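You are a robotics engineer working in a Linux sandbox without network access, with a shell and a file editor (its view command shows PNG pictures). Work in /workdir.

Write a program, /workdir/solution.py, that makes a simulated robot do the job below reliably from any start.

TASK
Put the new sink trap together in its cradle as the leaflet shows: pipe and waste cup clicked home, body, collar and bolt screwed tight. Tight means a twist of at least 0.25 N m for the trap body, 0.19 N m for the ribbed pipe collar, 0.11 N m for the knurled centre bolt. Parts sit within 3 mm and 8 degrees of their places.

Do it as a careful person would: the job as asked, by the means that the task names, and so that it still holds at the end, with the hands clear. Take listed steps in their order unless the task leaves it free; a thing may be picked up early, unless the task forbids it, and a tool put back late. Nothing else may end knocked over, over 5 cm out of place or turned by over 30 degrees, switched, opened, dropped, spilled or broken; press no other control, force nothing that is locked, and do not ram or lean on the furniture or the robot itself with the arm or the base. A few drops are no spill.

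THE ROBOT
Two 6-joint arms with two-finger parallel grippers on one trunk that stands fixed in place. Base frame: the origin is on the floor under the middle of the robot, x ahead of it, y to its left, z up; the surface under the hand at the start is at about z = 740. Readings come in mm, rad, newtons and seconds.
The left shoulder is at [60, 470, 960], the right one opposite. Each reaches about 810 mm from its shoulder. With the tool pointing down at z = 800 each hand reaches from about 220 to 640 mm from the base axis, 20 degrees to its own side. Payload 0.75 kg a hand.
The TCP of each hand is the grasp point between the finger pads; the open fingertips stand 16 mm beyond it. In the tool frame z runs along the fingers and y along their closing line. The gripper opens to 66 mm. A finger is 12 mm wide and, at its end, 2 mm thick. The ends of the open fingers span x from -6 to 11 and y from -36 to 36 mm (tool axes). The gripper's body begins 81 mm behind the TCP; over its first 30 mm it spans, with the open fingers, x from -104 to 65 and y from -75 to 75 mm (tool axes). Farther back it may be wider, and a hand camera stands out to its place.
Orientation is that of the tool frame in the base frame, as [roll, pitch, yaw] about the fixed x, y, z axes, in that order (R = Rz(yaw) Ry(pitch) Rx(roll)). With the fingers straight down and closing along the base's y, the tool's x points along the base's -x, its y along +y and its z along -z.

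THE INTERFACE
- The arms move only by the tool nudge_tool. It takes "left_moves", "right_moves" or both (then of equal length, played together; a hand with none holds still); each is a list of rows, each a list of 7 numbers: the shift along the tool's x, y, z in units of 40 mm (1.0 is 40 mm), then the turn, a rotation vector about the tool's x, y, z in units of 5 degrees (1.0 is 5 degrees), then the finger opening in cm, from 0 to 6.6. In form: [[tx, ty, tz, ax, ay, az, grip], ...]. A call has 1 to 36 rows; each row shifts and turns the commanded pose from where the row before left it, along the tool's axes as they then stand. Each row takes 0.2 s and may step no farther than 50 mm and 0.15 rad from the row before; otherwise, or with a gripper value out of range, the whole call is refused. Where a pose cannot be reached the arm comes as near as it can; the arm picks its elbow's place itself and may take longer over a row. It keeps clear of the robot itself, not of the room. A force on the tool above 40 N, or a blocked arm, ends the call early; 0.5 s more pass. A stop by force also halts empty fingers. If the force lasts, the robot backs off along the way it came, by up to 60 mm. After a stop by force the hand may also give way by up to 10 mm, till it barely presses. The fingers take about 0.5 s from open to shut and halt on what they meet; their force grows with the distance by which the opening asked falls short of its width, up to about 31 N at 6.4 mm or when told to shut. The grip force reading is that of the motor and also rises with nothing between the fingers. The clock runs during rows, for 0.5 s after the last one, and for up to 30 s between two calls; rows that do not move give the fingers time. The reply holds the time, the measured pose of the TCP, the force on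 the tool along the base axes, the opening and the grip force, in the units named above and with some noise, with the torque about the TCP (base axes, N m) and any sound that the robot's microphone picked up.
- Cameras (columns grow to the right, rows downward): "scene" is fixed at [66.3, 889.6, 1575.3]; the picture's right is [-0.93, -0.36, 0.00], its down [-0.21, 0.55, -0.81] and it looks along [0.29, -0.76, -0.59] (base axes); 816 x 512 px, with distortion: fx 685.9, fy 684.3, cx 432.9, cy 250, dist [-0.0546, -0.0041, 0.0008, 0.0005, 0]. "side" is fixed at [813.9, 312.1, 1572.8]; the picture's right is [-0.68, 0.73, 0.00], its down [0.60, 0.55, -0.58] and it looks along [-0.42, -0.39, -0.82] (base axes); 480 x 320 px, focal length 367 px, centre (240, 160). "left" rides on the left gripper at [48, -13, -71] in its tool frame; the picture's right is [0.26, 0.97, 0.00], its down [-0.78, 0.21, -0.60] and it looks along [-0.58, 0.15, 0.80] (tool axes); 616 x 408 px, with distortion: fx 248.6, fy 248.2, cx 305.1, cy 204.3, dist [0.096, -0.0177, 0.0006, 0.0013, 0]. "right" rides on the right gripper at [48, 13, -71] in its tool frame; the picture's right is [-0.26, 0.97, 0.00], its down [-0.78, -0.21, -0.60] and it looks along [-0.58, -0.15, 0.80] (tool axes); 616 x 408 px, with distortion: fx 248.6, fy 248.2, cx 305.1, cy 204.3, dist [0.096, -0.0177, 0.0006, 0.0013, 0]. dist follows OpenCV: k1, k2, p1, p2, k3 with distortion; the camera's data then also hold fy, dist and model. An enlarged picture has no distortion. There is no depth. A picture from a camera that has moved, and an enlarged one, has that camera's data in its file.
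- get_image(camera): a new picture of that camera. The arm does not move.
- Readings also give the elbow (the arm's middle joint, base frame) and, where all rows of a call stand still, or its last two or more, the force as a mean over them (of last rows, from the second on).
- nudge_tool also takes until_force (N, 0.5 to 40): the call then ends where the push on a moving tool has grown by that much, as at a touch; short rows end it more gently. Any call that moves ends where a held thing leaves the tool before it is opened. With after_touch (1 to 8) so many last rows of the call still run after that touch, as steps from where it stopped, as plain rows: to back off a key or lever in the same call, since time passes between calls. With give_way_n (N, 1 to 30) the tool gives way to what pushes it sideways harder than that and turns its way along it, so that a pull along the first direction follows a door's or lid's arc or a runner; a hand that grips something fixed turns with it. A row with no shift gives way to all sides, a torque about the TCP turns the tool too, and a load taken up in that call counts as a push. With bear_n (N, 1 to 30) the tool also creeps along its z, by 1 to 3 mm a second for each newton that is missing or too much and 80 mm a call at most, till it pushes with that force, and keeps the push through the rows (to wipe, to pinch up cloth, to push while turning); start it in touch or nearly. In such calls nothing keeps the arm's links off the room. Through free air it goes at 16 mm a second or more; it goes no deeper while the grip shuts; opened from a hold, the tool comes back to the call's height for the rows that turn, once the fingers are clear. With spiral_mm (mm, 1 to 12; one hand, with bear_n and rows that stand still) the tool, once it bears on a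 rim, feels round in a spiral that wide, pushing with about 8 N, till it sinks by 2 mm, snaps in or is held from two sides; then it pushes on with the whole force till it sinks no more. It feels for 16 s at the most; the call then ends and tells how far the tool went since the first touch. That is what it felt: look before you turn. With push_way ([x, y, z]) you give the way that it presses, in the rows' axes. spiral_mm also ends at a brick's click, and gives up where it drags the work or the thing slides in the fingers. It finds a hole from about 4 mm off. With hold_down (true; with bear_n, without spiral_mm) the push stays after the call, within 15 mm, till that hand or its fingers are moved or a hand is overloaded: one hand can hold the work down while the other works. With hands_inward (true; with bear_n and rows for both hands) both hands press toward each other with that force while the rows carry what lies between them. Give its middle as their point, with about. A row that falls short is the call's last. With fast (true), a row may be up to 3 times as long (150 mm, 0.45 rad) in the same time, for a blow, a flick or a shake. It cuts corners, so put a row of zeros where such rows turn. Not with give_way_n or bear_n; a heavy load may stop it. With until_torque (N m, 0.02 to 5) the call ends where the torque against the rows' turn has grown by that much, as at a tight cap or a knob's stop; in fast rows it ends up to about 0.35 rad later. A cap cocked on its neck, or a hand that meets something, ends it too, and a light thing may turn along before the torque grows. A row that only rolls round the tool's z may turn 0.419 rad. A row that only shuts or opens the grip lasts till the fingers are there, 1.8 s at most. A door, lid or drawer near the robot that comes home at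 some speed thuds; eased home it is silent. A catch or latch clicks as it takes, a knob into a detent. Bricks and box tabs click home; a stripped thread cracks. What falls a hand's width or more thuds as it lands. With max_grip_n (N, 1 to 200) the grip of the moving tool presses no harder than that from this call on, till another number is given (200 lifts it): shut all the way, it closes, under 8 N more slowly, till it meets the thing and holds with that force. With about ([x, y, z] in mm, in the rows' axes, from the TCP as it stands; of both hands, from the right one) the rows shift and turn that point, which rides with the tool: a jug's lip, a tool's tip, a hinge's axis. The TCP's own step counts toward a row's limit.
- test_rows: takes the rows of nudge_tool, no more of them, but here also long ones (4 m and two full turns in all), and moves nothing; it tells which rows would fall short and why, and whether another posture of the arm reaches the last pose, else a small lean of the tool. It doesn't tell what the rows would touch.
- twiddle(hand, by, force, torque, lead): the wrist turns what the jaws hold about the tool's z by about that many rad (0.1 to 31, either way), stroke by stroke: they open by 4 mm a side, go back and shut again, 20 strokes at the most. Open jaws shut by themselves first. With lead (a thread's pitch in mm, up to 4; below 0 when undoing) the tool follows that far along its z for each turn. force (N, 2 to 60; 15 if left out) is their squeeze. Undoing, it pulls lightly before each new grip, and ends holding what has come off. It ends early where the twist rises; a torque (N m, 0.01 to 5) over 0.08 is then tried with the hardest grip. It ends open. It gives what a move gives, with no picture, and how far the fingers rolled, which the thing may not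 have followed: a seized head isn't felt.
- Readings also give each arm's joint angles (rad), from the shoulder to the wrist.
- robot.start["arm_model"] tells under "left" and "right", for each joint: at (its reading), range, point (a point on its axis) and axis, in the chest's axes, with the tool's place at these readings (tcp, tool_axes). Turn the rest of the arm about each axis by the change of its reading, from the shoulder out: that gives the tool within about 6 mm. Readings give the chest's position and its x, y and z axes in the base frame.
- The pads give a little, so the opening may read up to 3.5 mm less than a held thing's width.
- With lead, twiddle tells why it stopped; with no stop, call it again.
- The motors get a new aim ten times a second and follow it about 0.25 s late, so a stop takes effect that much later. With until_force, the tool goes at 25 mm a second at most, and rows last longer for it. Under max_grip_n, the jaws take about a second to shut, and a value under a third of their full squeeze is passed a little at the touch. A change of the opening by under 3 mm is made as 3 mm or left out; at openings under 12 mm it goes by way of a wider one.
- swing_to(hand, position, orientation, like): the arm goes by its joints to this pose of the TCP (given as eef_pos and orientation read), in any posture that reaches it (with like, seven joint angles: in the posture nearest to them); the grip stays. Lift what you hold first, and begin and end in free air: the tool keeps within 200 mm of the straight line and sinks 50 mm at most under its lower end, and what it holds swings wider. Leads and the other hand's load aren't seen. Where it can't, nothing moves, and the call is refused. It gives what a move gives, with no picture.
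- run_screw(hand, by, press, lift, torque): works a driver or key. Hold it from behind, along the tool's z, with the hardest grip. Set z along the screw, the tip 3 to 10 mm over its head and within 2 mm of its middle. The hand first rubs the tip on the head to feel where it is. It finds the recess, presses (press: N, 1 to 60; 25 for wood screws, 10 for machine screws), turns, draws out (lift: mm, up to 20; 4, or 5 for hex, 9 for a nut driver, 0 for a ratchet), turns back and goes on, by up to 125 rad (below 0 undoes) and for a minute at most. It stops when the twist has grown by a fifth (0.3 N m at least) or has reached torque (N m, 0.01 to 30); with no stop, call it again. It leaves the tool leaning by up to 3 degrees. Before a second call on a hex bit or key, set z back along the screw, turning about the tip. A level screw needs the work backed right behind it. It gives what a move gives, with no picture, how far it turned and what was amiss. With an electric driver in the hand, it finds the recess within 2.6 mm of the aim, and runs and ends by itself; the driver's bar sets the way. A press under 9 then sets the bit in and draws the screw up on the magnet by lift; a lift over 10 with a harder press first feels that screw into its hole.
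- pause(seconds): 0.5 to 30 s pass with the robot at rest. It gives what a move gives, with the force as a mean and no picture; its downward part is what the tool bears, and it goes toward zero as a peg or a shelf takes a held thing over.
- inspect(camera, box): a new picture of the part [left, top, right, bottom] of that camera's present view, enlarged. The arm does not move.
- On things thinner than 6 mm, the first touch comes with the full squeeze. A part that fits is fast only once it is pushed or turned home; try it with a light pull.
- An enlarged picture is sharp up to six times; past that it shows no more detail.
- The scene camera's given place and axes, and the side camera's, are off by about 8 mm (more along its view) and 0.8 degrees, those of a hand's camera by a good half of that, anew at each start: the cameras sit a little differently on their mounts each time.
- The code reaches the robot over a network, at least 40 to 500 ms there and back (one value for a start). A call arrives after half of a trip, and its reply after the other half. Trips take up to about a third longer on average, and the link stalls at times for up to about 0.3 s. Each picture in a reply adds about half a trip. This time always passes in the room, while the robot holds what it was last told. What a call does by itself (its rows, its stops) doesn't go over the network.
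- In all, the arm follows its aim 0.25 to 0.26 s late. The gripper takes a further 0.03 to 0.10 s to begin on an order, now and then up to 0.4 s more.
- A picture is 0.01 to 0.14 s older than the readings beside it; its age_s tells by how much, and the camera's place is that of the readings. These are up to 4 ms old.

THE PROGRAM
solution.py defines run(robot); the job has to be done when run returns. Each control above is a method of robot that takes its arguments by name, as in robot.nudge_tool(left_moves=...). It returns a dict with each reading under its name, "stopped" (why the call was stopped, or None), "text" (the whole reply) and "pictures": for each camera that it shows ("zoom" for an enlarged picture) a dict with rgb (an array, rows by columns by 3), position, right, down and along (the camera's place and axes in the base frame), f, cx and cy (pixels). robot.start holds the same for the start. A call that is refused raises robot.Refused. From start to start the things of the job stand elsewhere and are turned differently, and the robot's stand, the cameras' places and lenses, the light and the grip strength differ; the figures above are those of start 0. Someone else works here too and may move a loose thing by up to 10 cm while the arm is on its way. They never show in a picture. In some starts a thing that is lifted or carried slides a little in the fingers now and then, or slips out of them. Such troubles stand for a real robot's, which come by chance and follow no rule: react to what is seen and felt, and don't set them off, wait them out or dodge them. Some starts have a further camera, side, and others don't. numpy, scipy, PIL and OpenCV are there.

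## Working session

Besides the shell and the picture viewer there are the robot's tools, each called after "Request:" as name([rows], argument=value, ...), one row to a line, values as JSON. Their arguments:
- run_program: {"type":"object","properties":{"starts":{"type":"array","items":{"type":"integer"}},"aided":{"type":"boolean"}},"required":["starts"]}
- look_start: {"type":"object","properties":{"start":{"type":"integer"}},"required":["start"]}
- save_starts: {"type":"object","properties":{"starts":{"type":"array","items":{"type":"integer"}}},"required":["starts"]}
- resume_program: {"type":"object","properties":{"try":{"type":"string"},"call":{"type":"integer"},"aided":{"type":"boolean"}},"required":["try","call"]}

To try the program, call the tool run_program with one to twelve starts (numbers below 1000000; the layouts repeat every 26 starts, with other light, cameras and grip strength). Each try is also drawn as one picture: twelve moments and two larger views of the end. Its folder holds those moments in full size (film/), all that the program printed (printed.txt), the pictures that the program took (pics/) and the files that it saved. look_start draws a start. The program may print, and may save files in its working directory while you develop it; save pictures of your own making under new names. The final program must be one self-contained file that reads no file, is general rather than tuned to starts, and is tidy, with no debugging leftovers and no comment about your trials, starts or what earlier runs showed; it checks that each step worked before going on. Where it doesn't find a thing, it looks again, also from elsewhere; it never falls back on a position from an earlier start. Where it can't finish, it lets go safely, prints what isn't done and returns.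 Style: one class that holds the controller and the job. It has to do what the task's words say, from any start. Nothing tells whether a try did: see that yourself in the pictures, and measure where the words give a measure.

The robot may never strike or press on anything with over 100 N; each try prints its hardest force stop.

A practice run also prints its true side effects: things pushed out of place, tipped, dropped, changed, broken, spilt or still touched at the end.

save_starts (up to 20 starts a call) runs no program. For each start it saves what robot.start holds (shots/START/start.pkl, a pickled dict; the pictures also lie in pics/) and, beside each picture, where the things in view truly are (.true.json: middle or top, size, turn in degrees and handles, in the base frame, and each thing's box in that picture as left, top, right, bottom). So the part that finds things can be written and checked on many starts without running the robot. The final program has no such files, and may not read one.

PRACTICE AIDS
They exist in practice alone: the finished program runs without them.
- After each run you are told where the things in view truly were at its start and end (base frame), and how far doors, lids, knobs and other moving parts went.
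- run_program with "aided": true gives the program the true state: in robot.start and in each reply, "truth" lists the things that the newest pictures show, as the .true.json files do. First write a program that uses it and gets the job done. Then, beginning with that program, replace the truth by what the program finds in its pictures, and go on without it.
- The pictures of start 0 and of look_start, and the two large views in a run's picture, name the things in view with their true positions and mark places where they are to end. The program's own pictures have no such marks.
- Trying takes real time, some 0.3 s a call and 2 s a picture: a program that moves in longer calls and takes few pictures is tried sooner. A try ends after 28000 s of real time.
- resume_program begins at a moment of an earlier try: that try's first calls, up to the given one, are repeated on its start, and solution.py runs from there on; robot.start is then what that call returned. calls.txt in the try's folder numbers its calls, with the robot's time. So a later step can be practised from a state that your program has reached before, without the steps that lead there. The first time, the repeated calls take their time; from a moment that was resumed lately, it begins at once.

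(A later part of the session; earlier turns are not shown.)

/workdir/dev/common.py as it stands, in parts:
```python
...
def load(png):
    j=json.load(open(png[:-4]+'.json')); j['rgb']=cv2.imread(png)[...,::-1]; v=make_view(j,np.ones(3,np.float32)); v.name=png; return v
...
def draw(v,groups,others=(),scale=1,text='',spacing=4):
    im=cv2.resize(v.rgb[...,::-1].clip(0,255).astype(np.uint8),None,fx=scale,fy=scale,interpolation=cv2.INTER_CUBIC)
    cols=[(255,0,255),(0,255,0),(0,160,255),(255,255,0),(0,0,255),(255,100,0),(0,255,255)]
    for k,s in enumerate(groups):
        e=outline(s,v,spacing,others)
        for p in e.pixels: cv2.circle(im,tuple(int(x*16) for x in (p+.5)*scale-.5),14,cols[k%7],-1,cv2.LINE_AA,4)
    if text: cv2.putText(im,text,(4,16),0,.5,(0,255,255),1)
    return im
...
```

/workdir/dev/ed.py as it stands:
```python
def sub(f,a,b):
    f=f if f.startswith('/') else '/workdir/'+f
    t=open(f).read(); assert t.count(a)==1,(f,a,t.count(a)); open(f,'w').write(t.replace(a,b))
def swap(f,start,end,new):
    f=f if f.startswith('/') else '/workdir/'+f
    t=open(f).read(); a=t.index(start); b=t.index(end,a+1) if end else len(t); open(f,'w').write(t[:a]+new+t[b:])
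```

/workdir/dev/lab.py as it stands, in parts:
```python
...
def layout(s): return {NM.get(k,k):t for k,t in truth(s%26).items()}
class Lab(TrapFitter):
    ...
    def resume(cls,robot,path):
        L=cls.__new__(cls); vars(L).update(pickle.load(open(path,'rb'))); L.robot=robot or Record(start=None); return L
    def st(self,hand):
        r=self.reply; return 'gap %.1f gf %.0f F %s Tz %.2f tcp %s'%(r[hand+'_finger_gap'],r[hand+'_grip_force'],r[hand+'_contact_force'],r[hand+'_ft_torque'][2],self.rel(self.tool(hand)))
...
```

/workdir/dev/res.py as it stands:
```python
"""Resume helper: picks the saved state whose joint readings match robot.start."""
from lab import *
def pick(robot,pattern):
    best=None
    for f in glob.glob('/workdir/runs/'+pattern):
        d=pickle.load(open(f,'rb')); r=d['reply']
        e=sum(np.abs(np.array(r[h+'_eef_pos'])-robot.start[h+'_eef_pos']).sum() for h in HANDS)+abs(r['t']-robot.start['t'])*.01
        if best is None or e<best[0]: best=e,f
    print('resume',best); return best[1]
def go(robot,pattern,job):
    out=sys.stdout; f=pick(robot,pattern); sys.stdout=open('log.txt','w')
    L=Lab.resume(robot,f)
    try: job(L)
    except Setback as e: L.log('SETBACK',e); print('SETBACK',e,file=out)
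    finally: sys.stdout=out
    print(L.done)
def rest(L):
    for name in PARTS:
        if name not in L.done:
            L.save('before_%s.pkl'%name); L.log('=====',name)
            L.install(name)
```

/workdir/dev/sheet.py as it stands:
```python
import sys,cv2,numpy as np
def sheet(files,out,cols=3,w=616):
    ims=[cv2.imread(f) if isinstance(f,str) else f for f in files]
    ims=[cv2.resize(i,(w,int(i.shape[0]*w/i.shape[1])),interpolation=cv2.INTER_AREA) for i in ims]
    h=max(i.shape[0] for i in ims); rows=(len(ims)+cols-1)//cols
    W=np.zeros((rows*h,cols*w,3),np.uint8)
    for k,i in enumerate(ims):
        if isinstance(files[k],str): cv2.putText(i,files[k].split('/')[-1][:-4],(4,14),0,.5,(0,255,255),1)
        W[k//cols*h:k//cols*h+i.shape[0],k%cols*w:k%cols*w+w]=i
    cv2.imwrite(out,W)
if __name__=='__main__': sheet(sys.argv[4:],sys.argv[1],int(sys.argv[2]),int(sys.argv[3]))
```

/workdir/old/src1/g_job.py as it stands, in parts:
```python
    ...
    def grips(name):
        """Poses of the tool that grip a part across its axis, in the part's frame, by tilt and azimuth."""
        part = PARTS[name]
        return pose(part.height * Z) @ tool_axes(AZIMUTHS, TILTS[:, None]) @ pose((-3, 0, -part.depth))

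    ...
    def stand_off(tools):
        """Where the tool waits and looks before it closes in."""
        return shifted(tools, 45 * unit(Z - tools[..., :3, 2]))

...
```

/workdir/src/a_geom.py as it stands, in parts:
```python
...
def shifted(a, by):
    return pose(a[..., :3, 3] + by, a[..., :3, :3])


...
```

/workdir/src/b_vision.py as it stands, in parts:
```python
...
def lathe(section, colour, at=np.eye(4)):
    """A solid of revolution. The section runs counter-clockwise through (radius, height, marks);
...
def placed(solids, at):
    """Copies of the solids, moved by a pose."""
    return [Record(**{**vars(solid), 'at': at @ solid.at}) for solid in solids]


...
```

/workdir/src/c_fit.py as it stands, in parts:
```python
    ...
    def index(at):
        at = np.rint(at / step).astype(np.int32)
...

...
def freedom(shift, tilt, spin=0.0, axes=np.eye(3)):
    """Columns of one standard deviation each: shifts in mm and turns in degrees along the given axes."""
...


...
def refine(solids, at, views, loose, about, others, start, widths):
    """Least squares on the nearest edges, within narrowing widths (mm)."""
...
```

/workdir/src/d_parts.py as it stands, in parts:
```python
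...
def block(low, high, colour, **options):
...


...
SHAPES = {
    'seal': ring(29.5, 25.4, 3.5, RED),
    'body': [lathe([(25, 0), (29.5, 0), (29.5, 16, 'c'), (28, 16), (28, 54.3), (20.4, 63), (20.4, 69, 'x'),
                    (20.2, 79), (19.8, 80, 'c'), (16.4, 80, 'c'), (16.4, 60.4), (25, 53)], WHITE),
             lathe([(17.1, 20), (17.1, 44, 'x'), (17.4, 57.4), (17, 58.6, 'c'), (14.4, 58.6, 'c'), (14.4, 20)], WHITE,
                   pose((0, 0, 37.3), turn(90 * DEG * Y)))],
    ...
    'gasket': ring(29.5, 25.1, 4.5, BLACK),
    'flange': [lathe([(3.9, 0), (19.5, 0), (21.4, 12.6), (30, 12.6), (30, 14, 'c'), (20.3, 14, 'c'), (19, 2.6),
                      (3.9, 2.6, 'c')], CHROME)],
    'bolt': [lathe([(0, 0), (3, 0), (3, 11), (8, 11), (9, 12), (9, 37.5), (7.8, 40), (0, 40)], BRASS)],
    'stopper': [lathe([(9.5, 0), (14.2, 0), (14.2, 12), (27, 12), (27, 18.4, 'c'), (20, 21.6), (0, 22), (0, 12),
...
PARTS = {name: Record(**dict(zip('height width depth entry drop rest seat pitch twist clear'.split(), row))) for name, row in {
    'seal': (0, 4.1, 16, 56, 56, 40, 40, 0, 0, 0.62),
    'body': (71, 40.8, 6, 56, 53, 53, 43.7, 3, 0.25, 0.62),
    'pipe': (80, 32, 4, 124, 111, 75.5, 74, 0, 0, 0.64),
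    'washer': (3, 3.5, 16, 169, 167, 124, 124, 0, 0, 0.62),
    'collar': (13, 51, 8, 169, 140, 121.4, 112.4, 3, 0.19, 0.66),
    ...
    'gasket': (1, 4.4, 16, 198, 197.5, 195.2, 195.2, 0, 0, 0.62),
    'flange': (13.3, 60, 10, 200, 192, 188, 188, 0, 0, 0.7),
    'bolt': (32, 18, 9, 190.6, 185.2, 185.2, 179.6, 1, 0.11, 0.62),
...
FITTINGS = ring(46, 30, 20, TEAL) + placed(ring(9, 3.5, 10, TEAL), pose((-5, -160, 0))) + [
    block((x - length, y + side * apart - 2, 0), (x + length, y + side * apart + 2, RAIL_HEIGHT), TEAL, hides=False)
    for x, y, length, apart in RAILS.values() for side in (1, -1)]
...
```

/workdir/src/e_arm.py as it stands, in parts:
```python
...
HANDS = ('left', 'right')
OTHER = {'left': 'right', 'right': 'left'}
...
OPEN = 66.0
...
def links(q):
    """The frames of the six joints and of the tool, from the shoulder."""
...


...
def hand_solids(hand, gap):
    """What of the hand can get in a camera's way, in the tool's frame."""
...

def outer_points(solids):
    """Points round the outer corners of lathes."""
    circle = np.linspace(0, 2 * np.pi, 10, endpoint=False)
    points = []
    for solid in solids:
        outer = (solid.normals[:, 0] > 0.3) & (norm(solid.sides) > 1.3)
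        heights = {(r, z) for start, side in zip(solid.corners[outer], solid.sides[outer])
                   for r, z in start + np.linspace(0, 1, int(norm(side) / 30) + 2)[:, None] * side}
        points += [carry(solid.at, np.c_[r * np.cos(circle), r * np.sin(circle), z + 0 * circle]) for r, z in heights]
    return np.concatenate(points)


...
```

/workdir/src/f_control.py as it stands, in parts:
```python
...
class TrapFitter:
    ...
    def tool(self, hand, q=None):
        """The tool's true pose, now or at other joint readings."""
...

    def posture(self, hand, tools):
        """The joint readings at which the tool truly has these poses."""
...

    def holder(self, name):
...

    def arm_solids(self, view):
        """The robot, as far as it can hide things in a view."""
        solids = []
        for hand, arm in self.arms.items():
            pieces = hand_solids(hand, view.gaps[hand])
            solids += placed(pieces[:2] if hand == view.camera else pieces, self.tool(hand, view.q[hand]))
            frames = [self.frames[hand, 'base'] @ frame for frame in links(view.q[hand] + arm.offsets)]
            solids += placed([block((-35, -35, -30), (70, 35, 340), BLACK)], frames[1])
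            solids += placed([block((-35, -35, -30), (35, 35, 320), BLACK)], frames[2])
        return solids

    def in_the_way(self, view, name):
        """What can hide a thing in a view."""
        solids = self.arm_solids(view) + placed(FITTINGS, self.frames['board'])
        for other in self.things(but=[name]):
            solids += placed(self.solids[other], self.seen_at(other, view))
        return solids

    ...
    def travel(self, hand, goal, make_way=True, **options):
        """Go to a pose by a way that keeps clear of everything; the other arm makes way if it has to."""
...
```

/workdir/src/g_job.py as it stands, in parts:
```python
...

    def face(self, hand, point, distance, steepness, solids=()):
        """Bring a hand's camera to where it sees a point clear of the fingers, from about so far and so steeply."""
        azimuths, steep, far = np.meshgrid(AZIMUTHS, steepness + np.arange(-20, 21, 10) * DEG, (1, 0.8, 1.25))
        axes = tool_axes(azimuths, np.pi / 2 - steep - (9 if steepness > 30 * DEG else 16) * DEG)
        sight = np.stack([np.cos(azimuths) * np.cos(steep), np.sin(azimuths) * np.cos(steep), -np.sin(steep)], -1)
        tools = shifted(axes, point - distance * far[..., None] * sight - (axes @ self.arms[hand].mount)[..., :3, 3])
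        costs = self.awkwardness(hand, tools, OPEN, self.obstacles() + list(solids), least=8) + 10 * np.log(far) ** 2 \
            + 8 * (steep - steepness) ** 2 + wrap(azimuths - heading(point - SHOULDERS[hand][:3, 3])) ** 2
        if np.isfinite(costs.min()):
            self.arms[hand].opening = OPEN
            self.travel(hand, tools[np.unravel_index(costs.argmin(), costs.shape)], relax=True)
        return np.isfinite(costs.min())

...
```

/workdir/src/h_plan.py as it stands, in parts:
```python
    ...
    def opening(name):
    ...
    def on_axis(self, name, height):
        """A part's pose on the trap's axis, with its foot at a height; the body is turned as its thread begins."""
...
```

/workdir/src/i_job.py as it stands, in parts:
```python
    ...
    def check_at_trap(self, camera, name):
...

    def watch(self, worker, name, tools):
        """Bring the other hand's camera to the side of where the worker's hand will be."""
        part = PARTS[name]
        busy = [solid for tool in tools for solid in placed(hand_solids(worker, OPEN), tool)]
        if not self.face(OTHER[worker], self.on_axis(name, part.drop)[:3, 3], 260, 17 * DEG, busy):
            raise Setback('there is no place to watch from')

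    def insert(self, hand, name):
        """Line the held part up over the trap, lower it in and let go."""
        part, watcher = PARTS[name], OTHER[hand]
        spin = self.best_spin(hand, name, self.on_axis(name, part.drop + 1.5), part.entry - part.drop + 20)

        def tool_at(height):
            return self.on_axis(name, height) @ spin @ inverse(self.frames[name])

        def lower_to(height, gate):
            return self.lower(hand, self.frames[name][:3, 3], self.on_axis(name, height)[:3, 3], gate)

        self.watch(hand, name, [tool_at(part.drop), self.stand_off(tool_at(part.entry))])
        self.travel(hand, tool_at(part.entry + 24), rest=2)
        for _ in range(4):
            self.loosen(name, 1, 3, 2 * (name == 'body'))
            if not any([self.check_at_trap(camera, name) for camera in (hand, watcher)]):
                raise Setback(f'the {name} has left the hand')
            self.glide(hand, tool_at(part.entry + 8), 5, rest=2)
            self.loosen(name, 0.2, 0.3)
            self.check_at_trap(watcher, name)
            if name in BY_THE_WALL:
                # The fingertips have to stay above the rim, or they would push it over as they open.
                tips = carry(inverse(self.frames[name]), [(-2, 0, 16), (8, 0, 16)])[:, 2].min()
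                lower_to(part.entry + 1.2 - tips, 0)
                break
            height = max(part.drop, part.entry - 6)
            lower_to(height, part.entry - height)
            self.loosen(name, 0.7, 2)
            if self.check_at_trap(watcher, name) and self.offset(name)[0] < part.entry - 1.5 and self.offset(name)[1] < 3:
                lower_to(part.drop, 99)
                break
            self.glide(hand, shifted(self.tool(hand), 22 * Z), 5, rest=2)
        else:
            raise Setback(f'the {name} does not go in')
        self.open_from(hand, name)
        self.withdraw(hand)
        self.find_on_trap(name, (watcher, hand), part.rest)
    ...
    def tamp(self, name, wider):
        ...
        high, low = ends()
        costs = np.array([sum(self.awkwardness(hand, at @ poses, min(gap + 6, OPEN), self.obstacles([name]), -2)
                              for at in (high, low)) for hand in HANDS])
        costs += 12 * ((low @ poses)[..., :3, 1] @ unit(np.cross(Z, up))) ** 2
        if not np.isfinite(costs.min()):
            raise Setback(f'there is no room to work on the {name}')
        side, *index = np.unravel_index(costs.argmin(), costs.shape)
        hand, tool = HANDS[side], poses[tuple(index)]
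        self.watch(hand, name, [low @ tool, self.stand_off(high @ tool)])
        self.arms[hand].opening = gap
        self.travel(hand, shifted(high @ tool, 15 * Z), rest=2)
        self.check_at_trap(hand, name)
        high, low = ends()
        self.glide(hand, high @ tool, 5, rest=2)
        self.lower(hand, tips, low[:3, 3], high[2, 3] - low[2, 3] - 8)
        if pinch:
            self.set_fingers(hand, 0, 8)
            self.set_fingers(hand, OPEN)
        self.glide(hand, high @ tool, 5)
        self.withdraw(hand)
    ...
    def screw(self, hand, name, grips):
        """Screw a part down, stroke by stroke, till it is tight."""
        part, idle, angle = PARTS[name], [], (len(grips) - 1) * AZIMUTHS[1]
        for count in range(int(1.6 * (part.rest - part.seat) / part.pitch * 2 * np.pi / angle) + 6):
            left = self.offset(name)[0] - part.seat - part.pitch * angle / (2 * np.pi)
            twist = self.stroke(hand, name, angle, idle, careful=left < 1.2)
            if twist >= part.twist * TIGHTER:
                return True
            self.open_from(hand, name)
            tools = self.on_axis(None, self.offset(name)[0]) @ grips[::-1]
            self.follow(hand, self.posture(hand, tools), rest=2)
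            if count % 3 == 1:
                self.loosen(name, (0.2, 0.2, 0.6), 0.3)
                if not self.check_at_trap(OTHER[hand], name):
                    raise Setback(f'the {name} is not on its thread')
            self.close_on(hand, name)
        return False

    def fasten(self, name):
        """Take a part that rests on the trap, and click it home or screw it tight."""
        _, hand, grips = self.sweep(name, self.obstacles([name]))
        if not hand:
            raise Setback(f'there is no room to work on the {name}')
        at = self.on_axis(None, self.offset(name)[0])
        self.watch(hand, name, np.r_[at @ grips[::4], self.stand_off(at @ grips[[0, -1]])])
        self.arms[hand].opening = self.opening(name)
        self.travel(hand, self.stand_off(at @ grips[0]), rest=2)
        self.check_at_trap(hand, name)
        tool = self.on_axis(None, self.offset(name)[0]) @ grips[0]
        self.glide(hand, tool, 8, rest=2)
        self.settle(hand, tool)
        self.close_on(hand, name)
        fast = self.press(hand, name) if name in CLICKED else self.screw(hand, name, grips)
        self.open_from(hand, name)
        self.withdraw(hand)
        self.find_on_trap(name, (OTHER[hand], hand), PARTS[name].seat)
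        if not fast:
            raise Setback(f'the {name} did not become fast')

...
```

View /tmp/s.jpg

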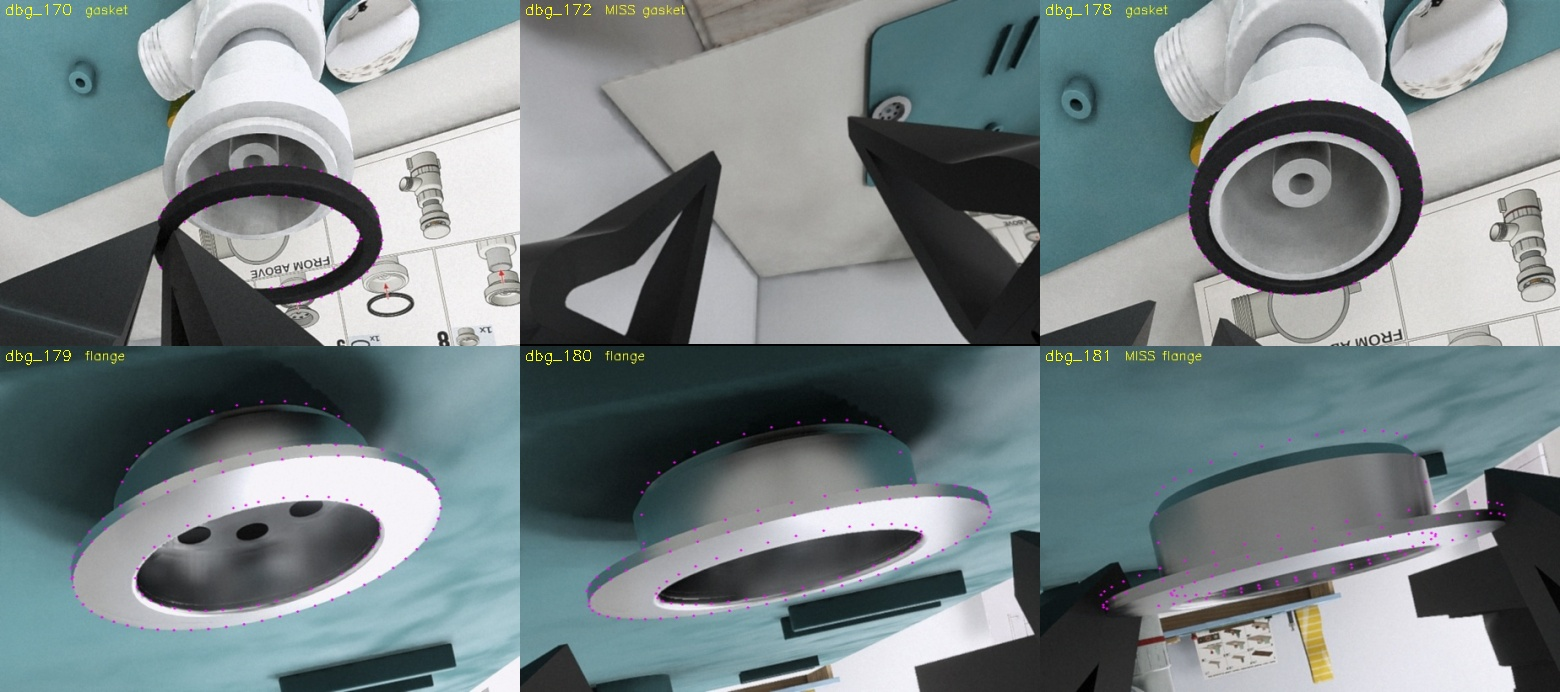

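```bash
cd /workdir; sed -n 175,250p src/b_vision.py
```

```text
    pixels = project(view, points)
    ahead = (points - view.pose[:3, 3]) @ view.pose[:3, 2] > 10
    return ahead & (pixels > border).all(-1) & (pixels < view.size - 1 - border).all(-1)


def ground(view, pixels, height):
    """Where the lines of sight through the pixels meet a level plane."""
    camera = np.array([[view.focal[0], 0, view.centre[0]], [0, view.focal[1], view.centre[1]], [0, 0, 1]])
    flat = cv2.undistortPoints(np.asarray(pixels, float).reshape(-1, 1, 2), camera, view.lens)[:, 0]
    rays = np.c_[flat, np.ones(len(flat))] @ view.pose[:3, :3].T
    return view.pose[:3, 3] + rays * ((height - view.pose[2, 3]) / np.minimum(rays[:, 2:], -1e-3))


def likeness(rgb, colour):
    """How well, from 0 to 1, the pixels suit a material."""
    r, g, b = np.moveaxis(np.log(rgb + 12), -1, 0)
    light, cool = (r + g + b) / 3, (g + b) / 2 - r
    if colour in (WHITE, STEEL):
        fit = np.minimum((0.42 - np.abs(cool)) / 0.2, (light - (3.9 if colour == WHITE else 3.6)) / 0.5)
    elif colour == RED:
        fit = (r - np.maximum(g, b) - 0.15) / 0.3
    elif colour == BLUE:
        fit = (b - np.maximum(g, r) - 0.2) / 0.25
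    elif colour == BLACK:
        fit = np.minimum((0.3 - cool) / 0.15, (4.6 - light) / 0.4)
    elif colour == BRASS:
        fit = ((r + g) / 2 - b - 0.15) / 0.3
    elif colour == TEAL:
        fit = np.minimum((cool - 0.15) / 0.15, (0.35 - np.abs(b - g)) / 0.1)
    else:
        fit = np.ones_like(light)
    return np.clip(fit, 0, 1)


def smoothed(view, blur):
    key = round(np.log2(blur) * 2)
    if key not in view.cache:
        view.cache[key] = cv2.GaussianBlur(view.rgb, (0, 0), 2 ** (key / 2))
    return view.cache[key]


def sample(image, pixels):
    return cv2.remap(image, pixels.astype(np.float32), None, cv2.INTER_LINEAR, borderMode=cv2.BORDER_REPLICATE)


def edge_strength(view, edges, step, reach):
    """The strength, from 0 to 1, of a suitable edge at each step along each point's normal, and its raw slope."""
    image = smoothed(view, max(0.5, 0.6 * step))
    offsets = step * np.arange(-reach - 4, reach + 2)
    line = edges.pixels[:, None] + offsets[:, None] * edges.across[:, None]
    sideways = step * edges.across[:, None, ::-1] * (1, -1)
    strips = [sample(image, line + k * sideways) for k in (-1.2, 0, 1.2)]
    rgb = sum(strips) / 3
    tone = np.sqrt(rgb + 8)
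    slope = norm(tone[:, 5:] - tone[:, 3:-2])
    stray = norm(np.sqrt(strips[0] + 8) - np.sqrt(strips[2] + 8))[:, 4:-1]
    strength = np.maximum(slope - 0.6 * stray, 0) ** 2
    strength = strength / (strength + 0.5 ** 2)
    for colour in set(edges.colours):
        chosen = (edges.colours == colour) & edges.contour
        inside = likeness(rgb[chosen], colour)
        strength[chosen] *= 0.15 + 0.85 * np.maximum(inside[:, :-5], inside[:, 2:-3])
    return strength, norm(rgb[:, 5:] - rgb[:, 3:-2])


def motion(view, edges, about):
    """Pixels that each edge point moves for a shift and a turn of its solid about a point."""
    flow = np.stack([project(view, edges.points + 0.01 * axis) - edges.pixels for axis in (X, Y, Z)], -1) / 0.01
    return np.concatenate([flow, np.cross((edges.points - about)[:, None], flow)], -1)


def pixel_size(view, point):
    """The width of a pixel at the point, in mm."""
    return norm(point - view.pose[:3, 3]) / view.focal[0]
```

```bash
cd /workdir; ls runs/055_start10/pics/*.png | tail -3; cat > /tmp/t2.py <<'E'
import sys; sys.path.insert(0,'/workdir/dev')
from lab import *
from scipy.optimize import minimize
L=Lab.resume(None,'/workdir/runs/055_start10/before_flange.pkl')
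fs=sorted(glob.glob('/workdir/runs/055_start10/pics/*.png'))[-3:]
vs=[load(f) for f in fs]
def shape(p):
    r0,r1,h1,r2,h2,R,ri=p
    return [lathe([(3.9,0),(r0,0),(r1,h1,'c'),(r2,h2),(R,h2,'c'),(R,14,'c'),(ri,14,'c'),(19,2.6),(3.9,2.6,'c')],CHROME)]
p0=np.array([18.5,20,1.5,21.2,12.6,30,20.3])
ats=[]
for v,dz in zip(vs,(0,0,29)):
    best=None
    for k in range(12):
        at=shifted(L.frames['flange'],dz*Z+np.random.default_rng(k).normal(size=3)*6)
        r=fit(shape(p0),at,[v],freedom(8,5))
        if best is None or r.score>best.score: best=r
    print(best.score); ats.append(best.pose)
def rate(p,show=False):
    rs=[refine(shape(p),at,[v],freedom(1,1.5),at[:3,3],(),np.zeros(6),(0.5,0.3,0.2)) for v,at in zip(vs,ats)]
    if show:
        print(p,[round(r.score,2) for r in rs]); cv2.imwrite('/tmp/s.jpg',np.vstack([draw(v,[placed(shape(p),r.pose)],scale=1.6,spacing=7)[100:600] for v,r in zip(vs,rs)]))
    return -np.mean([r.score for r in rs])
for it in range(2):
    for i in range(7):
        c=[p0+np.eye(7)[i]*d for d in np.arange(-1.2,1.21,.2)]; s=[rate(p) for p in c]; p0=c[np.argmin(s)]
        print(i,np.round(s,2))
rate(p0,True)
E
python /tmp/t2.py | tail -12
```

```text
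runs/055_start10/pics/559_zoom.png
runs/055_start10/pics/561_zoom.png
runs/055_start10/pics/569_zoom.png
3 [-0.52 -0.52 -0.52 -0.52 -0.52 -0.52 -0.52 -0.52 -0.52 -0.52 -0.52 -0.52 -0.52]
4 [-0.47 -0.47 -0.46 -0.47 -0.43 -0.52 -0.52 -0.47 -0.47 -0.45 -0.45 -0.46 -0.46]
5 [-0.34 -0.36 -0.41 -0.5  -0.5  -0.52 -0.52 -0.49 -0.47 -0.45 -0.38 -0.36 -0.36]
6 [-0.48 -0.48 -0.48 -0.47 -0.48 -0.5  -0.52 -0.52 -0.5  -0.48 -0.47 -0.46 -0.46]
0 [-0.52 -0.52 -0.52 -0.52 -0.52 -0.52 -0.52 -0.52 -0.52 -0.52 -0.52 -0.52 -0.53]
1 [-0.5  -0.5  -0.5  -0.51 -0.51 -0.52 -0.53 -0.52 -0.51 -0.51 -0.51 -0.51 -0.51]
2 [-0.5  -0.5  -0.5  -0.5  -0.52 -0.52 -0.53 -0.51 -0.51 -0.52 -0.52 -0.51 -0.48]
3 [-0.52 -0.52 -0.52 -0.52 -0.52 -0.53 -0.53 -0.53 -0.52 -0.52 -0.53 -0.53 -0.53]
4 [-0.48 -0.47 -0.47 -0.48 -0.43 -0.51 -0.53 -0.48 -0.47 -0.45 -0.46 -0.46 -0.46]
5 [-0.32 -0.33 -0.38 -0.47 -0.49 -0.51 -0.53 -0.49 -0.46 -0.45 -0.37 -0.36 -0.35]
6 [-0.49 -0.48 -0.48 -0.48 -0.48 -0.5  -0.53 -0.52 -0.5  -0.48 -0.47 -0.46 -0.46]
[18.5 21.   1.5 22.6 12.6 30.  20.3] [0.67, 0.59, 0.32]
```

View /tmp/s.jpg

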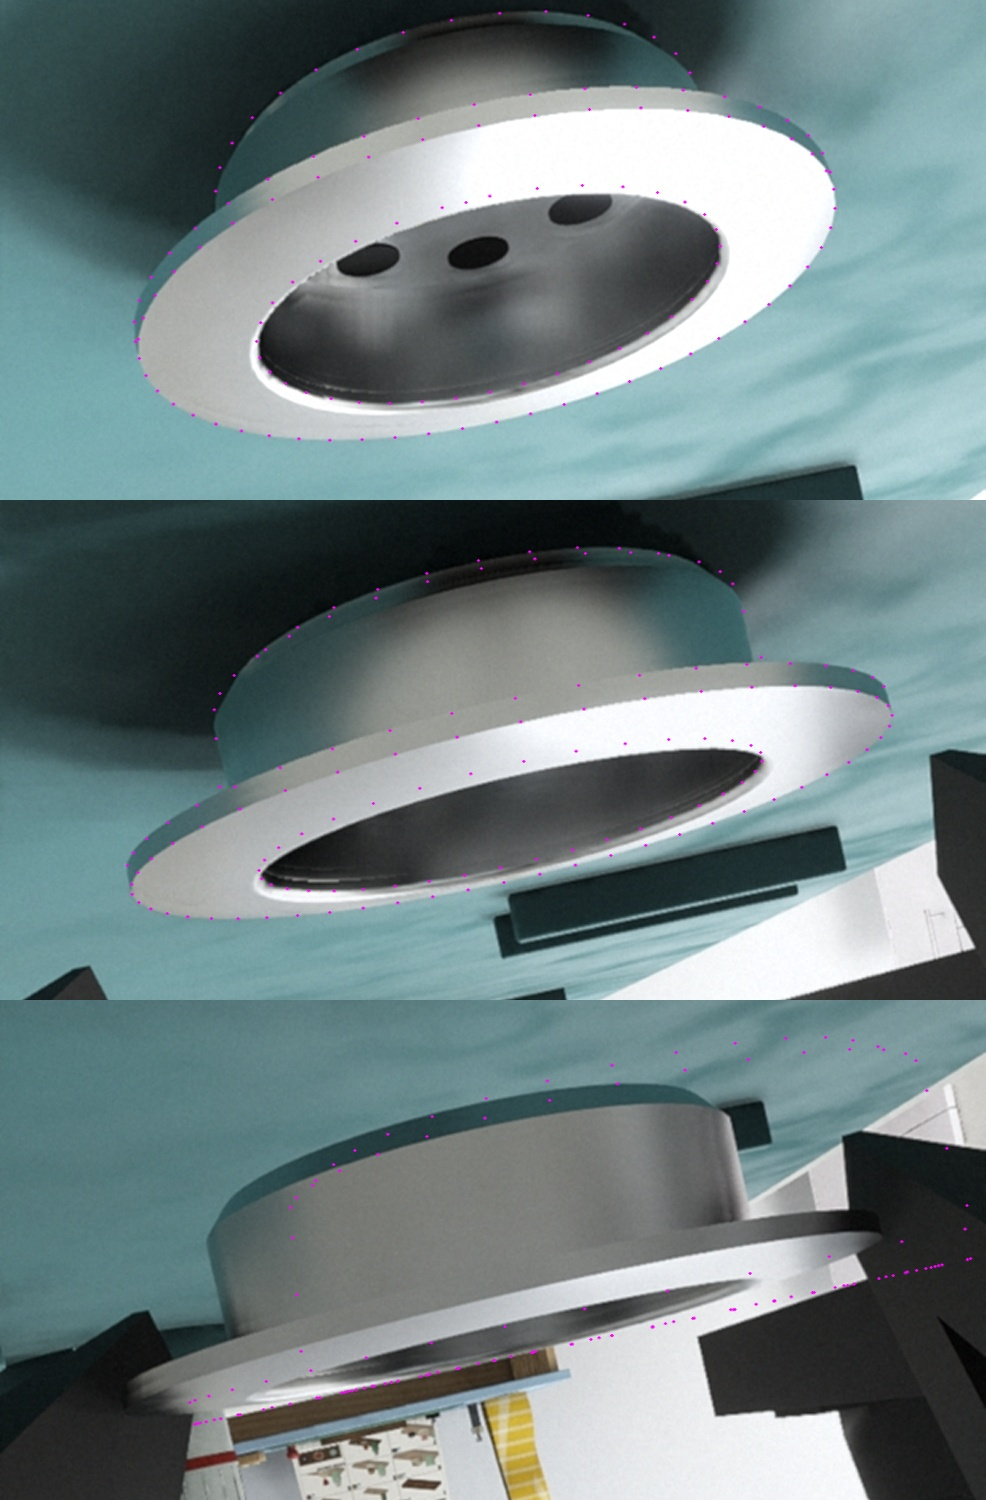

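```bash
cd /workdir; cat > /tmp/t2.py <<'E'
import sys; sys.path.insert(0,'/workdir/dev')
from lab import *
L=Lab.resume(None,'/workdir/runs/055_start10/before_flange.pkl')
fs=sorted(glob.glob('/workdir/runs/055_start10/pics/*.png'))[-3:]
vs=[load(f) for f in fs]
def shape(p):
    r0,r1,h1,h2,h3,R,ri,h4=p
    return [lathe([(3.9,0),(r0,0),(r1,h1,'c'),(r1,h2),(R,h2,'c'),(R,h3,'c'),(ri,h4,'c'),(19,2.6),(3.9,2.6,'c')],CHROME)]
p0=np.array([19,21.2,2,12.2,13.6,30,20,14])
ats=[]
for k,v in enumerate(vs):
    best=None
    for j in range(12 if k<2 else 40):
        at=shifted(L.frames['flange'] if k<2 else ats[1],(k==2)*29*Z+np.random.default_rng(j).normal(size=3)*(6 if k<2 else 3))
        r=fit(shape(p0),at,[v],freedom(8,5) if k<2 else freedom(3,2))
        if best is None or r.score>best.score: best=r
    print(best.score); ats.append(best.pose)
def rate(p,show=False):
    rs=[refine(shape(p),at,[v],freedom(1,1.5),at[:3,3],(),np.zeros(6),(0.5,0.3,0.2)) for v,at in zip(vs,ats)]
    if show:
        print(p,[round(r.score,2) for r in rs]); cv2.imwrite('/tmp/s.jpg',np.vstack([draw(v,[placed(shape(p),r.pose)],scale=1.6,spacing=7)[100:600] for v,r in zip(vs,rs)]))
    return -np.mean([r.score for r in rs])
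for it in range(3):
    for i in (0,1,2,3,4,6,7):
        c=[p0+np.eye(8)[i]*d for d in np.arange(-1.2,1.21,.2)]; s=[rate(p)+.001*abs(p-p0).sum() for p in c]; p0=c[np.argmin(s)]
        if it==2: print(i,np.round(s,2))
rate(p0,True)
E
python /tmp/t2.py | tail -12
```

```text
0.6394051920144882
0.5368199109159808
0.46655543028885554
0 [-0.62 -0.62 -0.62 -0.62 -0.64 -0.68 -0.68 -0.63 -0.61 -0.6  -0.6  -0.59 -0.59]
1 [-0.58 -0.55 -0.56 -0.58 -0.59 -0.63 -0.68 -0.65 -0.61 -0.6  -0.59 -0.58 -0.58]
2 [-0.59 -0.6  -0.6  -0.6  -0.62 -0.63 -0.68 -0.61 -0.6  -0.59 -0.59 -0.59 -0.59]
3 [-0.58 -0.57 -0.57 -0.58 -0.58 -0.59 -0.68 -0.62 -0.58 -0.58 -0.58 -0.58 -0.58]
4 [-0.47 -0.49 -0.5  -0.5  -0.46 -0.63 -0.68 -0.55 -0.5  -0.47 -0.46 -0.42 -0.39]
6 [-0.67 -0.67 -0.68 -0.69 -0.69 -0.69 -0.68 -0.68 -0.68 -0.68 -0.67 -0.67 -0.67]
7 [-0.64 -0.64 -0.65 -0.66 -0.65 -0.67 -0.69 -0.67 -0.64 -0.65 -0.66 -0.65 -0.63]
[19.6 21.2  2.  12.  13.6 30.  17.2 14.8] [0.72, 0.67, 0.68]
```

View /tmp/s.jpg

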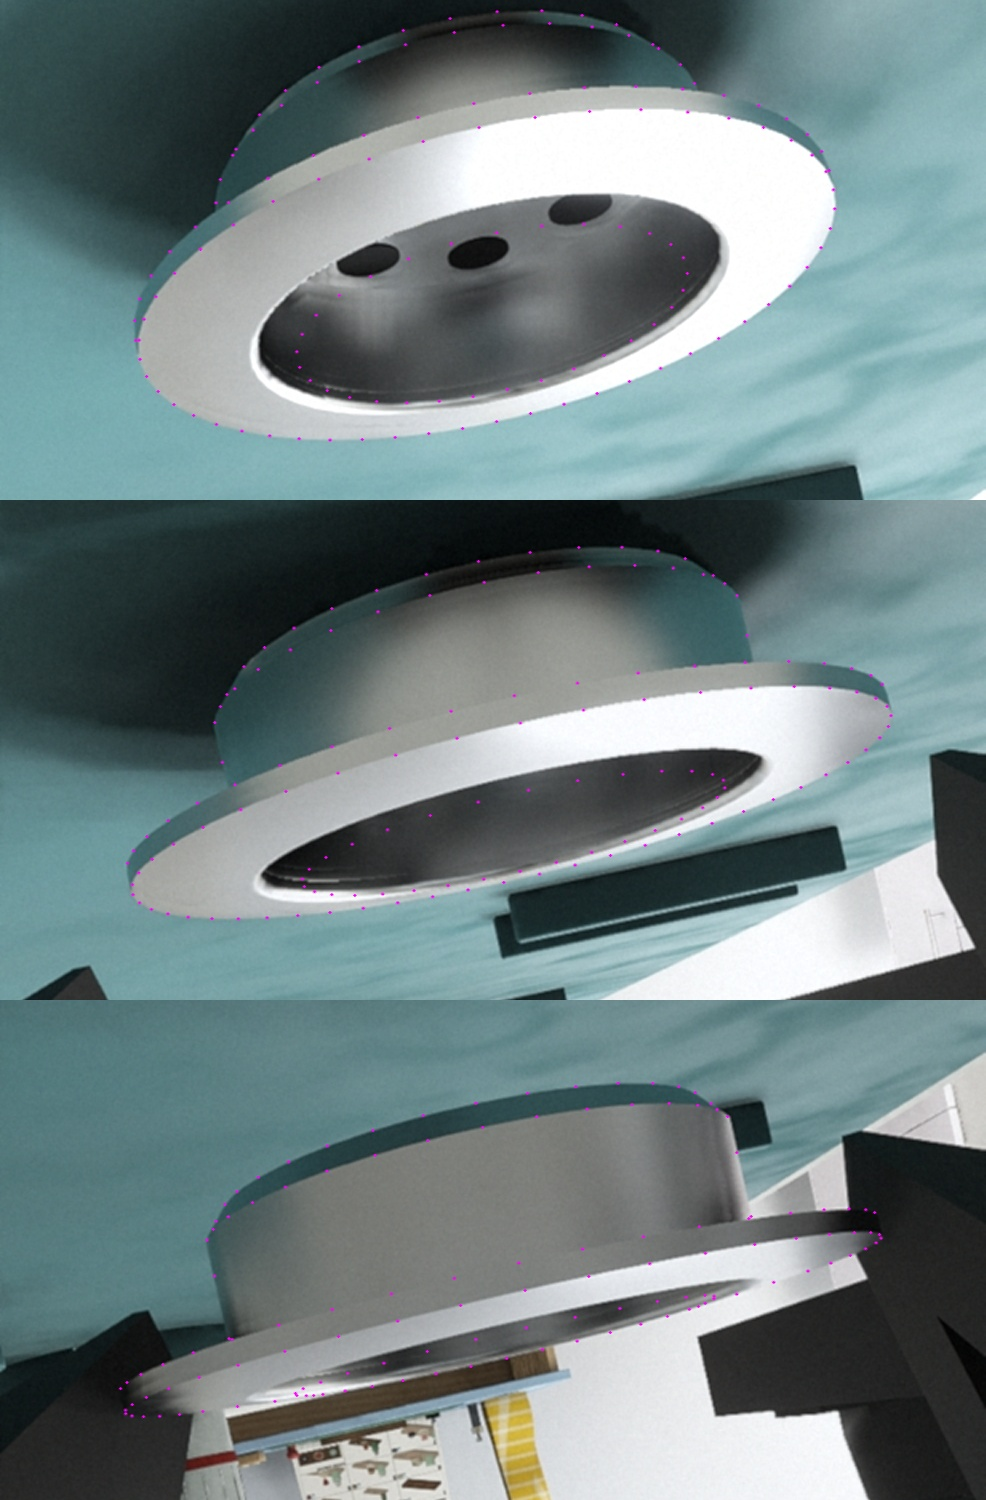

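```bash
cd /workdir; python - <<'E'
t=open('/tmp/t2.py').read()
t=t.replace("p0=np.array([19,21.2,2,12.2,13.6,30,20,14])","p0=np.array([19.6,21.2,2,12,13.6,30,20.2,14.3])")
t=t[:t.index("for it in range(3)")]+'''
for h in (13.8,14,14.2,14.4,14.6,14.8):
    print(h,np.round([rate(np.r_[p0[:6],r,h]) for r in (19.4,19.7,20,20.3,20.6,20.9,21.2)],3))
'''
open('/tmp/t3.py','w').write(t)
E
python /tmp/t3.py; python - <<'E'
import sys; sys.path.insert(0,'/workdir/dev')
from lab import *
for k,t in layout(10).items(): print(k,t.get('size'))
E
```

```text
0.686599682312889
0.5507639964273434
0.6722018882594007
13.8 [-0.67 -0.68 -0.67 -0.66 -0.61 -0.6  -0.6 ]
14 [-0.65 -0.64 -0.65 -0.63 -0.61 -0.57 -0.56]
14.2 [-0.66 -0.67 -0.61 -0.64 -0.62 -0.59 -0.66]
14.4 [-0.63 -0.65 -0.66 -0.65 -0.66 -0.76 -0.71]
14.6 [-0.61 -0.62 -0.63 -0.64 -0.69 -0.72 -0.7 ]
14.8 [-0.67 -0.66 -0.66 -0.65 -0.61 -0.6  -0.61]
seal [59.0, 59.0, 4.0]
washer [40.0, 40.0, 7.0]
gasket [59.0, 59.0, 5.0]
flange [60.0, 60.0, 14.0]
stopper [54.0, 54.0, 22.0]
body [88.0, 59.0, 80.0]
pipe [32.0, 32.0, 95.0]
collar [52.0, 52.0, 23.0]
cup [58.0, 58.0, 47.0]
bolt [18.0, 18.0, 40.0]
trap [76.0, 58.0, 56.0]
board [720.0, 330.0, 30.0]
```

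```bash
cd /workdir; python - <<'E'
import sys; sys.path.insert(0,'dev')
from ed import *
swap('src/d_parts.py',"    'flange': [lathe","    'bolt': [lathe","""    'flange': [lathe([(3.9, 0), (19.6, 0), (21.2, 2, 'c'), (21.2, 12), (30, 12, 'c'), (30, 13.6, 'c'), (20.9, 14.4, 'c'),
                      (19, 2.6), (3.9, 2.6, 'c')], CHROME)],
""")
sub('src/d_parts.py',"'flange': (13.3, 60, 10, 200, 192, 188, 188,","'flange': (12.8, 60, 10, 198.2, 192, 187.7, 187.7,")
swap('src/f_control.py',"    def arm_solids(","    def in_the_way(",'''    def arm_solids(self, hand, q, gap):
        """An arm in a posture: the fingers, the rest of the hand, the upper arm and the forearm."""
        frames = [self.frames[hand, 'base'] @ frame for frame in links(q + self.arms[hand].offsets)]
        return placed(hand_solids(hand, gap), self.tool(hand, q)) + placed(UPPER_ARM_SOLID, frames[1]) \\
            + placed(FOREARM_SOLID, frames[2])

''')
sub('src/f_control.py',"""        solids = self.arm_solids(view) + placed(FITTINGS, self.frames['board'])
""","""        solids = placed(FITTINGS, self.frames['board'])
        for hand in HANDS:
            solids += self.arm_solids(hand, view.q[hand], view.gaps[hand])[:2 if hand == view.camera else None]
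""")
sub('src/e_arm.py',"def outer_points(","""UPPER_ARM_SOLID, FOREARM_SOLID = [block((-35, -35, -30), (70, 35, 340), BLACK)], [block((-35, -35, -30), (35, 35, 320), BLACK)]


def outer_points(""")
sub('src/g_job.py',"def face(self, hand, point, distance, steepness, solids=()):","def face(self, hand, point, distance, steepness, solids=(), make_way=True):")
sub('src/g_job.py',"costs.shape)], relax=True)","costs.shape)], make_way, relax=True)")
swap('src/i_job.py',"    def watch(","    def insert(",'''    def approach(self, hand, name, tools):
        """Bring a hand to the first of the poses it will work in at the trap, and the other's camera to the side."""
        self.travel(hand, tools[0], rest=2, relax=True)
        busy = [solid for q in self.posture(hand, np.array(tools)) for solid in self.arm_solids(hand, q, OPEN)]
        self.face(OTHER[hand], self.on_axis(name, PARTS[name].drop)[:3, 3], 260, 17 * DEG, busy, make_way=False)

    def check_beside(self, hand, name):
        """Check a part at the trap with the other hand's camera, else with the hand's own."""
        return any(self.check_at_trap(camera, name) for camera in (OTHER[hand], hand))

''')
sub('src/i_job.py',"""        self.watch(hand, name, [tool_at(part.drop), self.stand_off(tool_at(part.entry))])
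        self.travel(hand, tool_at(part.entry + 24), rest=2)
""","""        self.approach(hand, name, [tool_at(part.entry + 24), tool_at(part.drop), self.stand_off(tool_at(part.entry))])
""")
sub('src/i_job.py',"""            self.check_at_trap(watcher, name)
            if name in BY""","""            self.check_beside(hand, name)
            if name in BY""")
sub('src/i_job.py',"if self.check_at_trap(watcher, name) and self.offset","if self.check_beside(hand, name) and self.offset")
sub('src/i_job.py',"""        self.watch(hand, name, [low @ tool, self.stand_off(high @ tool)])
        self.arms[hand].opening = gap
        self.travel(hand, shifted(high @ tool, 15 * Z), rest=2)
""","""        self.arms[hand].opening = gap
        self.approach(hand, name, [shifted(high @ tool, 15 * Z), low @ tool, self.stand_off(high @ tool)])
""")
sub('src/i_job.py',"if not self.check_at_trap(OTHER[hand], name):","if not self.check_beside(hand, name):")
sub('src/i_job.py',"""        self.watch(hand, name, np.r_[at @ grips[::4], self.stand_off(at @ grips[[0, -1]])])
        self.arms[hand].opening = self.opening(name)
        self.travel(hand, self.stand_off(at @ grips[0]), rest=2)
""","""        self.arms[hand].opening = self.opening(name)
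        self.approach(hand, name, np.r_[self.stand_off(at @ grips[[0, -1]]), at @ grips[::4]])
""")
sub('dev/lab.py',"L.robot=robot or Record(start=None); return L","L.robot=robot or Record(start=None)\n        L.solids.update({k:v for k,v in SHAPES.items() if not L.holder(k)}); return L")
E
cat > solution.py <<'E'
import sys; sys.path.insert(0,'/workdir/dev')
from res import *
def run(robot): go(robot,'055_*/before_flange.pkl',rest)
E
```

```text
(no output)
```

Request:
resume_program(try="055_start10", call=507)

```text
start 10: the program ran to its end; ended at 806 s after 46 calls; force stops 0; side effects: trap bolt is still touched; picture: runs/056_start10/film.png
truly, at the start (base frame, mm): red bowl seal middle [400.0, 235.0, 761.0], turned -90.0 degrees; blue pipe washer middle [535.0, 255.0, 762.0], turned -90.0 degrees; black waste gasket middle [395.0, -80.0, 761.0], turned -90.0 degrees; waste flange middle [445.0, -233.0, 757.0], turned 144.0 degrees; domed stopper middle [604.0, 139.0, 761.0], turned -177.0 degrees; trap body middle [334.0, 380.0, 790.0], turned 3.0 degrees; tail pipe middle [620.0, 258.0, 797.0], turned 10.0 degrees; ribbed pipe collar middle [407.0, 139.0, 761.0], turned -26.0 degrees; waste cup middle [324.0, 52.0, 773.0], turned 164.0 degrees; knurled centre bolt middle [587.0, 7.0, 770.0], turned -99.0 degrees; trap bowl middle [525.0, 95.0, 778.0], turned -90.0 degrees; teal trap board middle [480.0, 95.0, 755.0], turned -90.0 degrees
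truly, at the end (base frame, mm): red bowl seal middle [525.0, 95.0, 792.0], turned -26.0 degrees; blue pipe washer middle [524.0, 95.0, 877.0], turned -128.0 degrees; black waste gasket middle [525.0, 94.0, 948.0], turned -57.0 degrees; waste flange middle [525.0, 94.0, 945.0], turned 83.0 degrees; domed stopper middle [604.0, 139.0, 761.0], turned -177.0 degrees; trap body middle [525.0, 80.0, 834.0], turned -87.0 degrees; tail pipe middle [525.0, 95.0, 872.0], turned -16.0 degrees; ribbed pipe collar middle [525.0, 95.0, 874.0], turned 24.0 degrees; waste cup middle [525.0, 95.0, 925.0], turned -142.0 degrees; knurled centre bolt middle [588.0, 7.0, 800.0], turned -99.0 degrees; trap bowl middle [525.0, 95.0, 778.0], turned -90.0 degrees; teal trap board middle [480.0, 95.0, 755.0], turned -90.0 degrees; leaflet middle [819.0, 118.0, 873.0], turned -91.0 degrees
resume (np.float64(0.8040000000001828), '/workdir/runs/055_start10/before_flange.pkl')
SETBACK the bolt did not come up
['seal', 'body', 'pipe', 'washer', 'collar', 'cup', 'gasket', 'flange']
```

```bash
cd /workdir; cut -c1-220 runs/056_start10/log.txt
```

```text
 507   735 ===== flange
 507   735 plan flange (False,) {} right 4.6 t55
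 509   743   see flange right 0.79 n354 st0.6 at [ -79.5 -329.3    0.5] tilt [-0.1  0.1]  #179
 511   745   see flange right 0.78 n364 st0.8 at [ -79.5 -329.2    0.4] tilt [-0.1  0.1]  #180
 515   750   settle True 2.1/1.0 1.3/-0.6 2.3/-1.6 [-0.2 -1.1 -0.5] 0.4deg
 516   751   shut right flange gap 58.5 gf 33 F [0.3, -0.7, -0.1] Tz 0.04 tcp [ -77.9 -336.    22.2]
 518   753   see flange right 0.76 n320 st0.7 at [ -81.  -330.    30.6] tilt [-0.   0.1]  #181
 522   771   see trap right 0.82 n408 st0.5 at [-1.2 -0.9  0.3] tilt [-0.1 -0.1] yaw -0.0 #182
 522   771   see flange right 0.71 n320 st0.0 at [ -1.6  -1.4 221.4] tilt [ 0.5 -0.3]  #183
 523   771   see trap left 0.76 n633 st1.7 at [-1.2 -0.8  0.3] tilt [-0.2 -0.1] yaw 0.0 #184
 523   771   see flange left 0.62 n236 st1.5 at [ -1.8  -1.7 221.4] tilt [ 0.4 -0.3]  #185
 525   774   see trap left 0.76 n575 st1.3 at [-1.1 -0.7  0.3] tilt [-0.2 -0.1] yaw 0.1 #186
 525   774   see flange left 0.64 n234 st0.2 at [ -1.9  -1.6 208. ] tilt [-0.5  0. ]  #187
 530   779   lower gate 6.0: 0.4/15.5 0.4/12.5 0.4/6.7 1.0/5.4 1.0/4.8 -> 2.1/-0.0 F [0.6, 1.0, -0.1] gap 58.5
 531   779   see trap left 0.65 n436 st4.4 at [-1.  -0.8  0.3] tilt [-0.1 -0.3] yaw 0.1 #188
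 531   779   see flange left 0.61 n156 st0.7 at [ -1.   -2.8 192. ] tilt [-0.1  0.3]  #189
 531   779   lower gate 99.0:  -> 1.1/-0.3 F [0.6, 1.0, -0.1] gap 58.5
 531   779   open right flange at [ -1.   -2.8 192. ] gap 58.5 gf 33 F [0.6, 1.0, -0.1] Tz -0.01 tcp [ -5.9  -7.8 213.2]
 535   783   see trap left 0.71 n428 st4.0 at [-1.1 -0.6  0.3] tilt [-0.2 -0.1] yaw 0.1 #190
 536   783   see trap right 0.54 n134 st1.5 at [-1.2 -0.7  0.3] tilt [-0.1 -0.2] yaw 0.1 #191
 536   783   see flange left 0.49 n245 st0.4 at [ -1.2  -2.5 187. ] tilt [ 0.7 -1.3]  #192
 536   783   see flange right 0.66 n286 st17.9 at [ -1.6  -1.6 187.6] tilt [ 0.3 -0.7]  #193
 536   783 join flange [187.32   0.23   0.01]
 536   783 ===== bolt
 536   783 plan bolt (False,) {} right 4.1 t55
 538   791   see bolt right 0.60 n98 st0.6 at [ 62.4 -87.5   0.1] tilt [-2.6 -4.8]  #194
 540   793   see bolt right 0.52 n100 st1.3 at [ 62.4 -87.5   0. ] tilt [-2.6 -4.7]  #195
 550   803   settle True 1.2/-0.8 1.0/-0.8 0.8/-1.7 1.1/0.9 0.7/1.7 0.6/1.8 0.6/1.8 1.1/-3.2 2.4/-5.0 [-1.3 -1.4 -0.8] 0.5deg
 551   804   shut right bolt gap 16.2 gf 33 F [2.5, 1.9, 0.1] Tz -0.07 tcp [ 58.2 -97.1  40.8]
 553   806   MISS bolt right 0.45 n74 st3.6 at [ 63.1 -88.2  28.9] tilt [-2.8 -4.6]  #196
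 553   806 SETBACK the bolt did not come up
```

```bash
cd /workdir; python dev/sheet.py /tmp/s.jpg 3 520 runs/056_start10/dbg_1{89,92,93,94,95,96}.jpg
```

```text
(no output)
```

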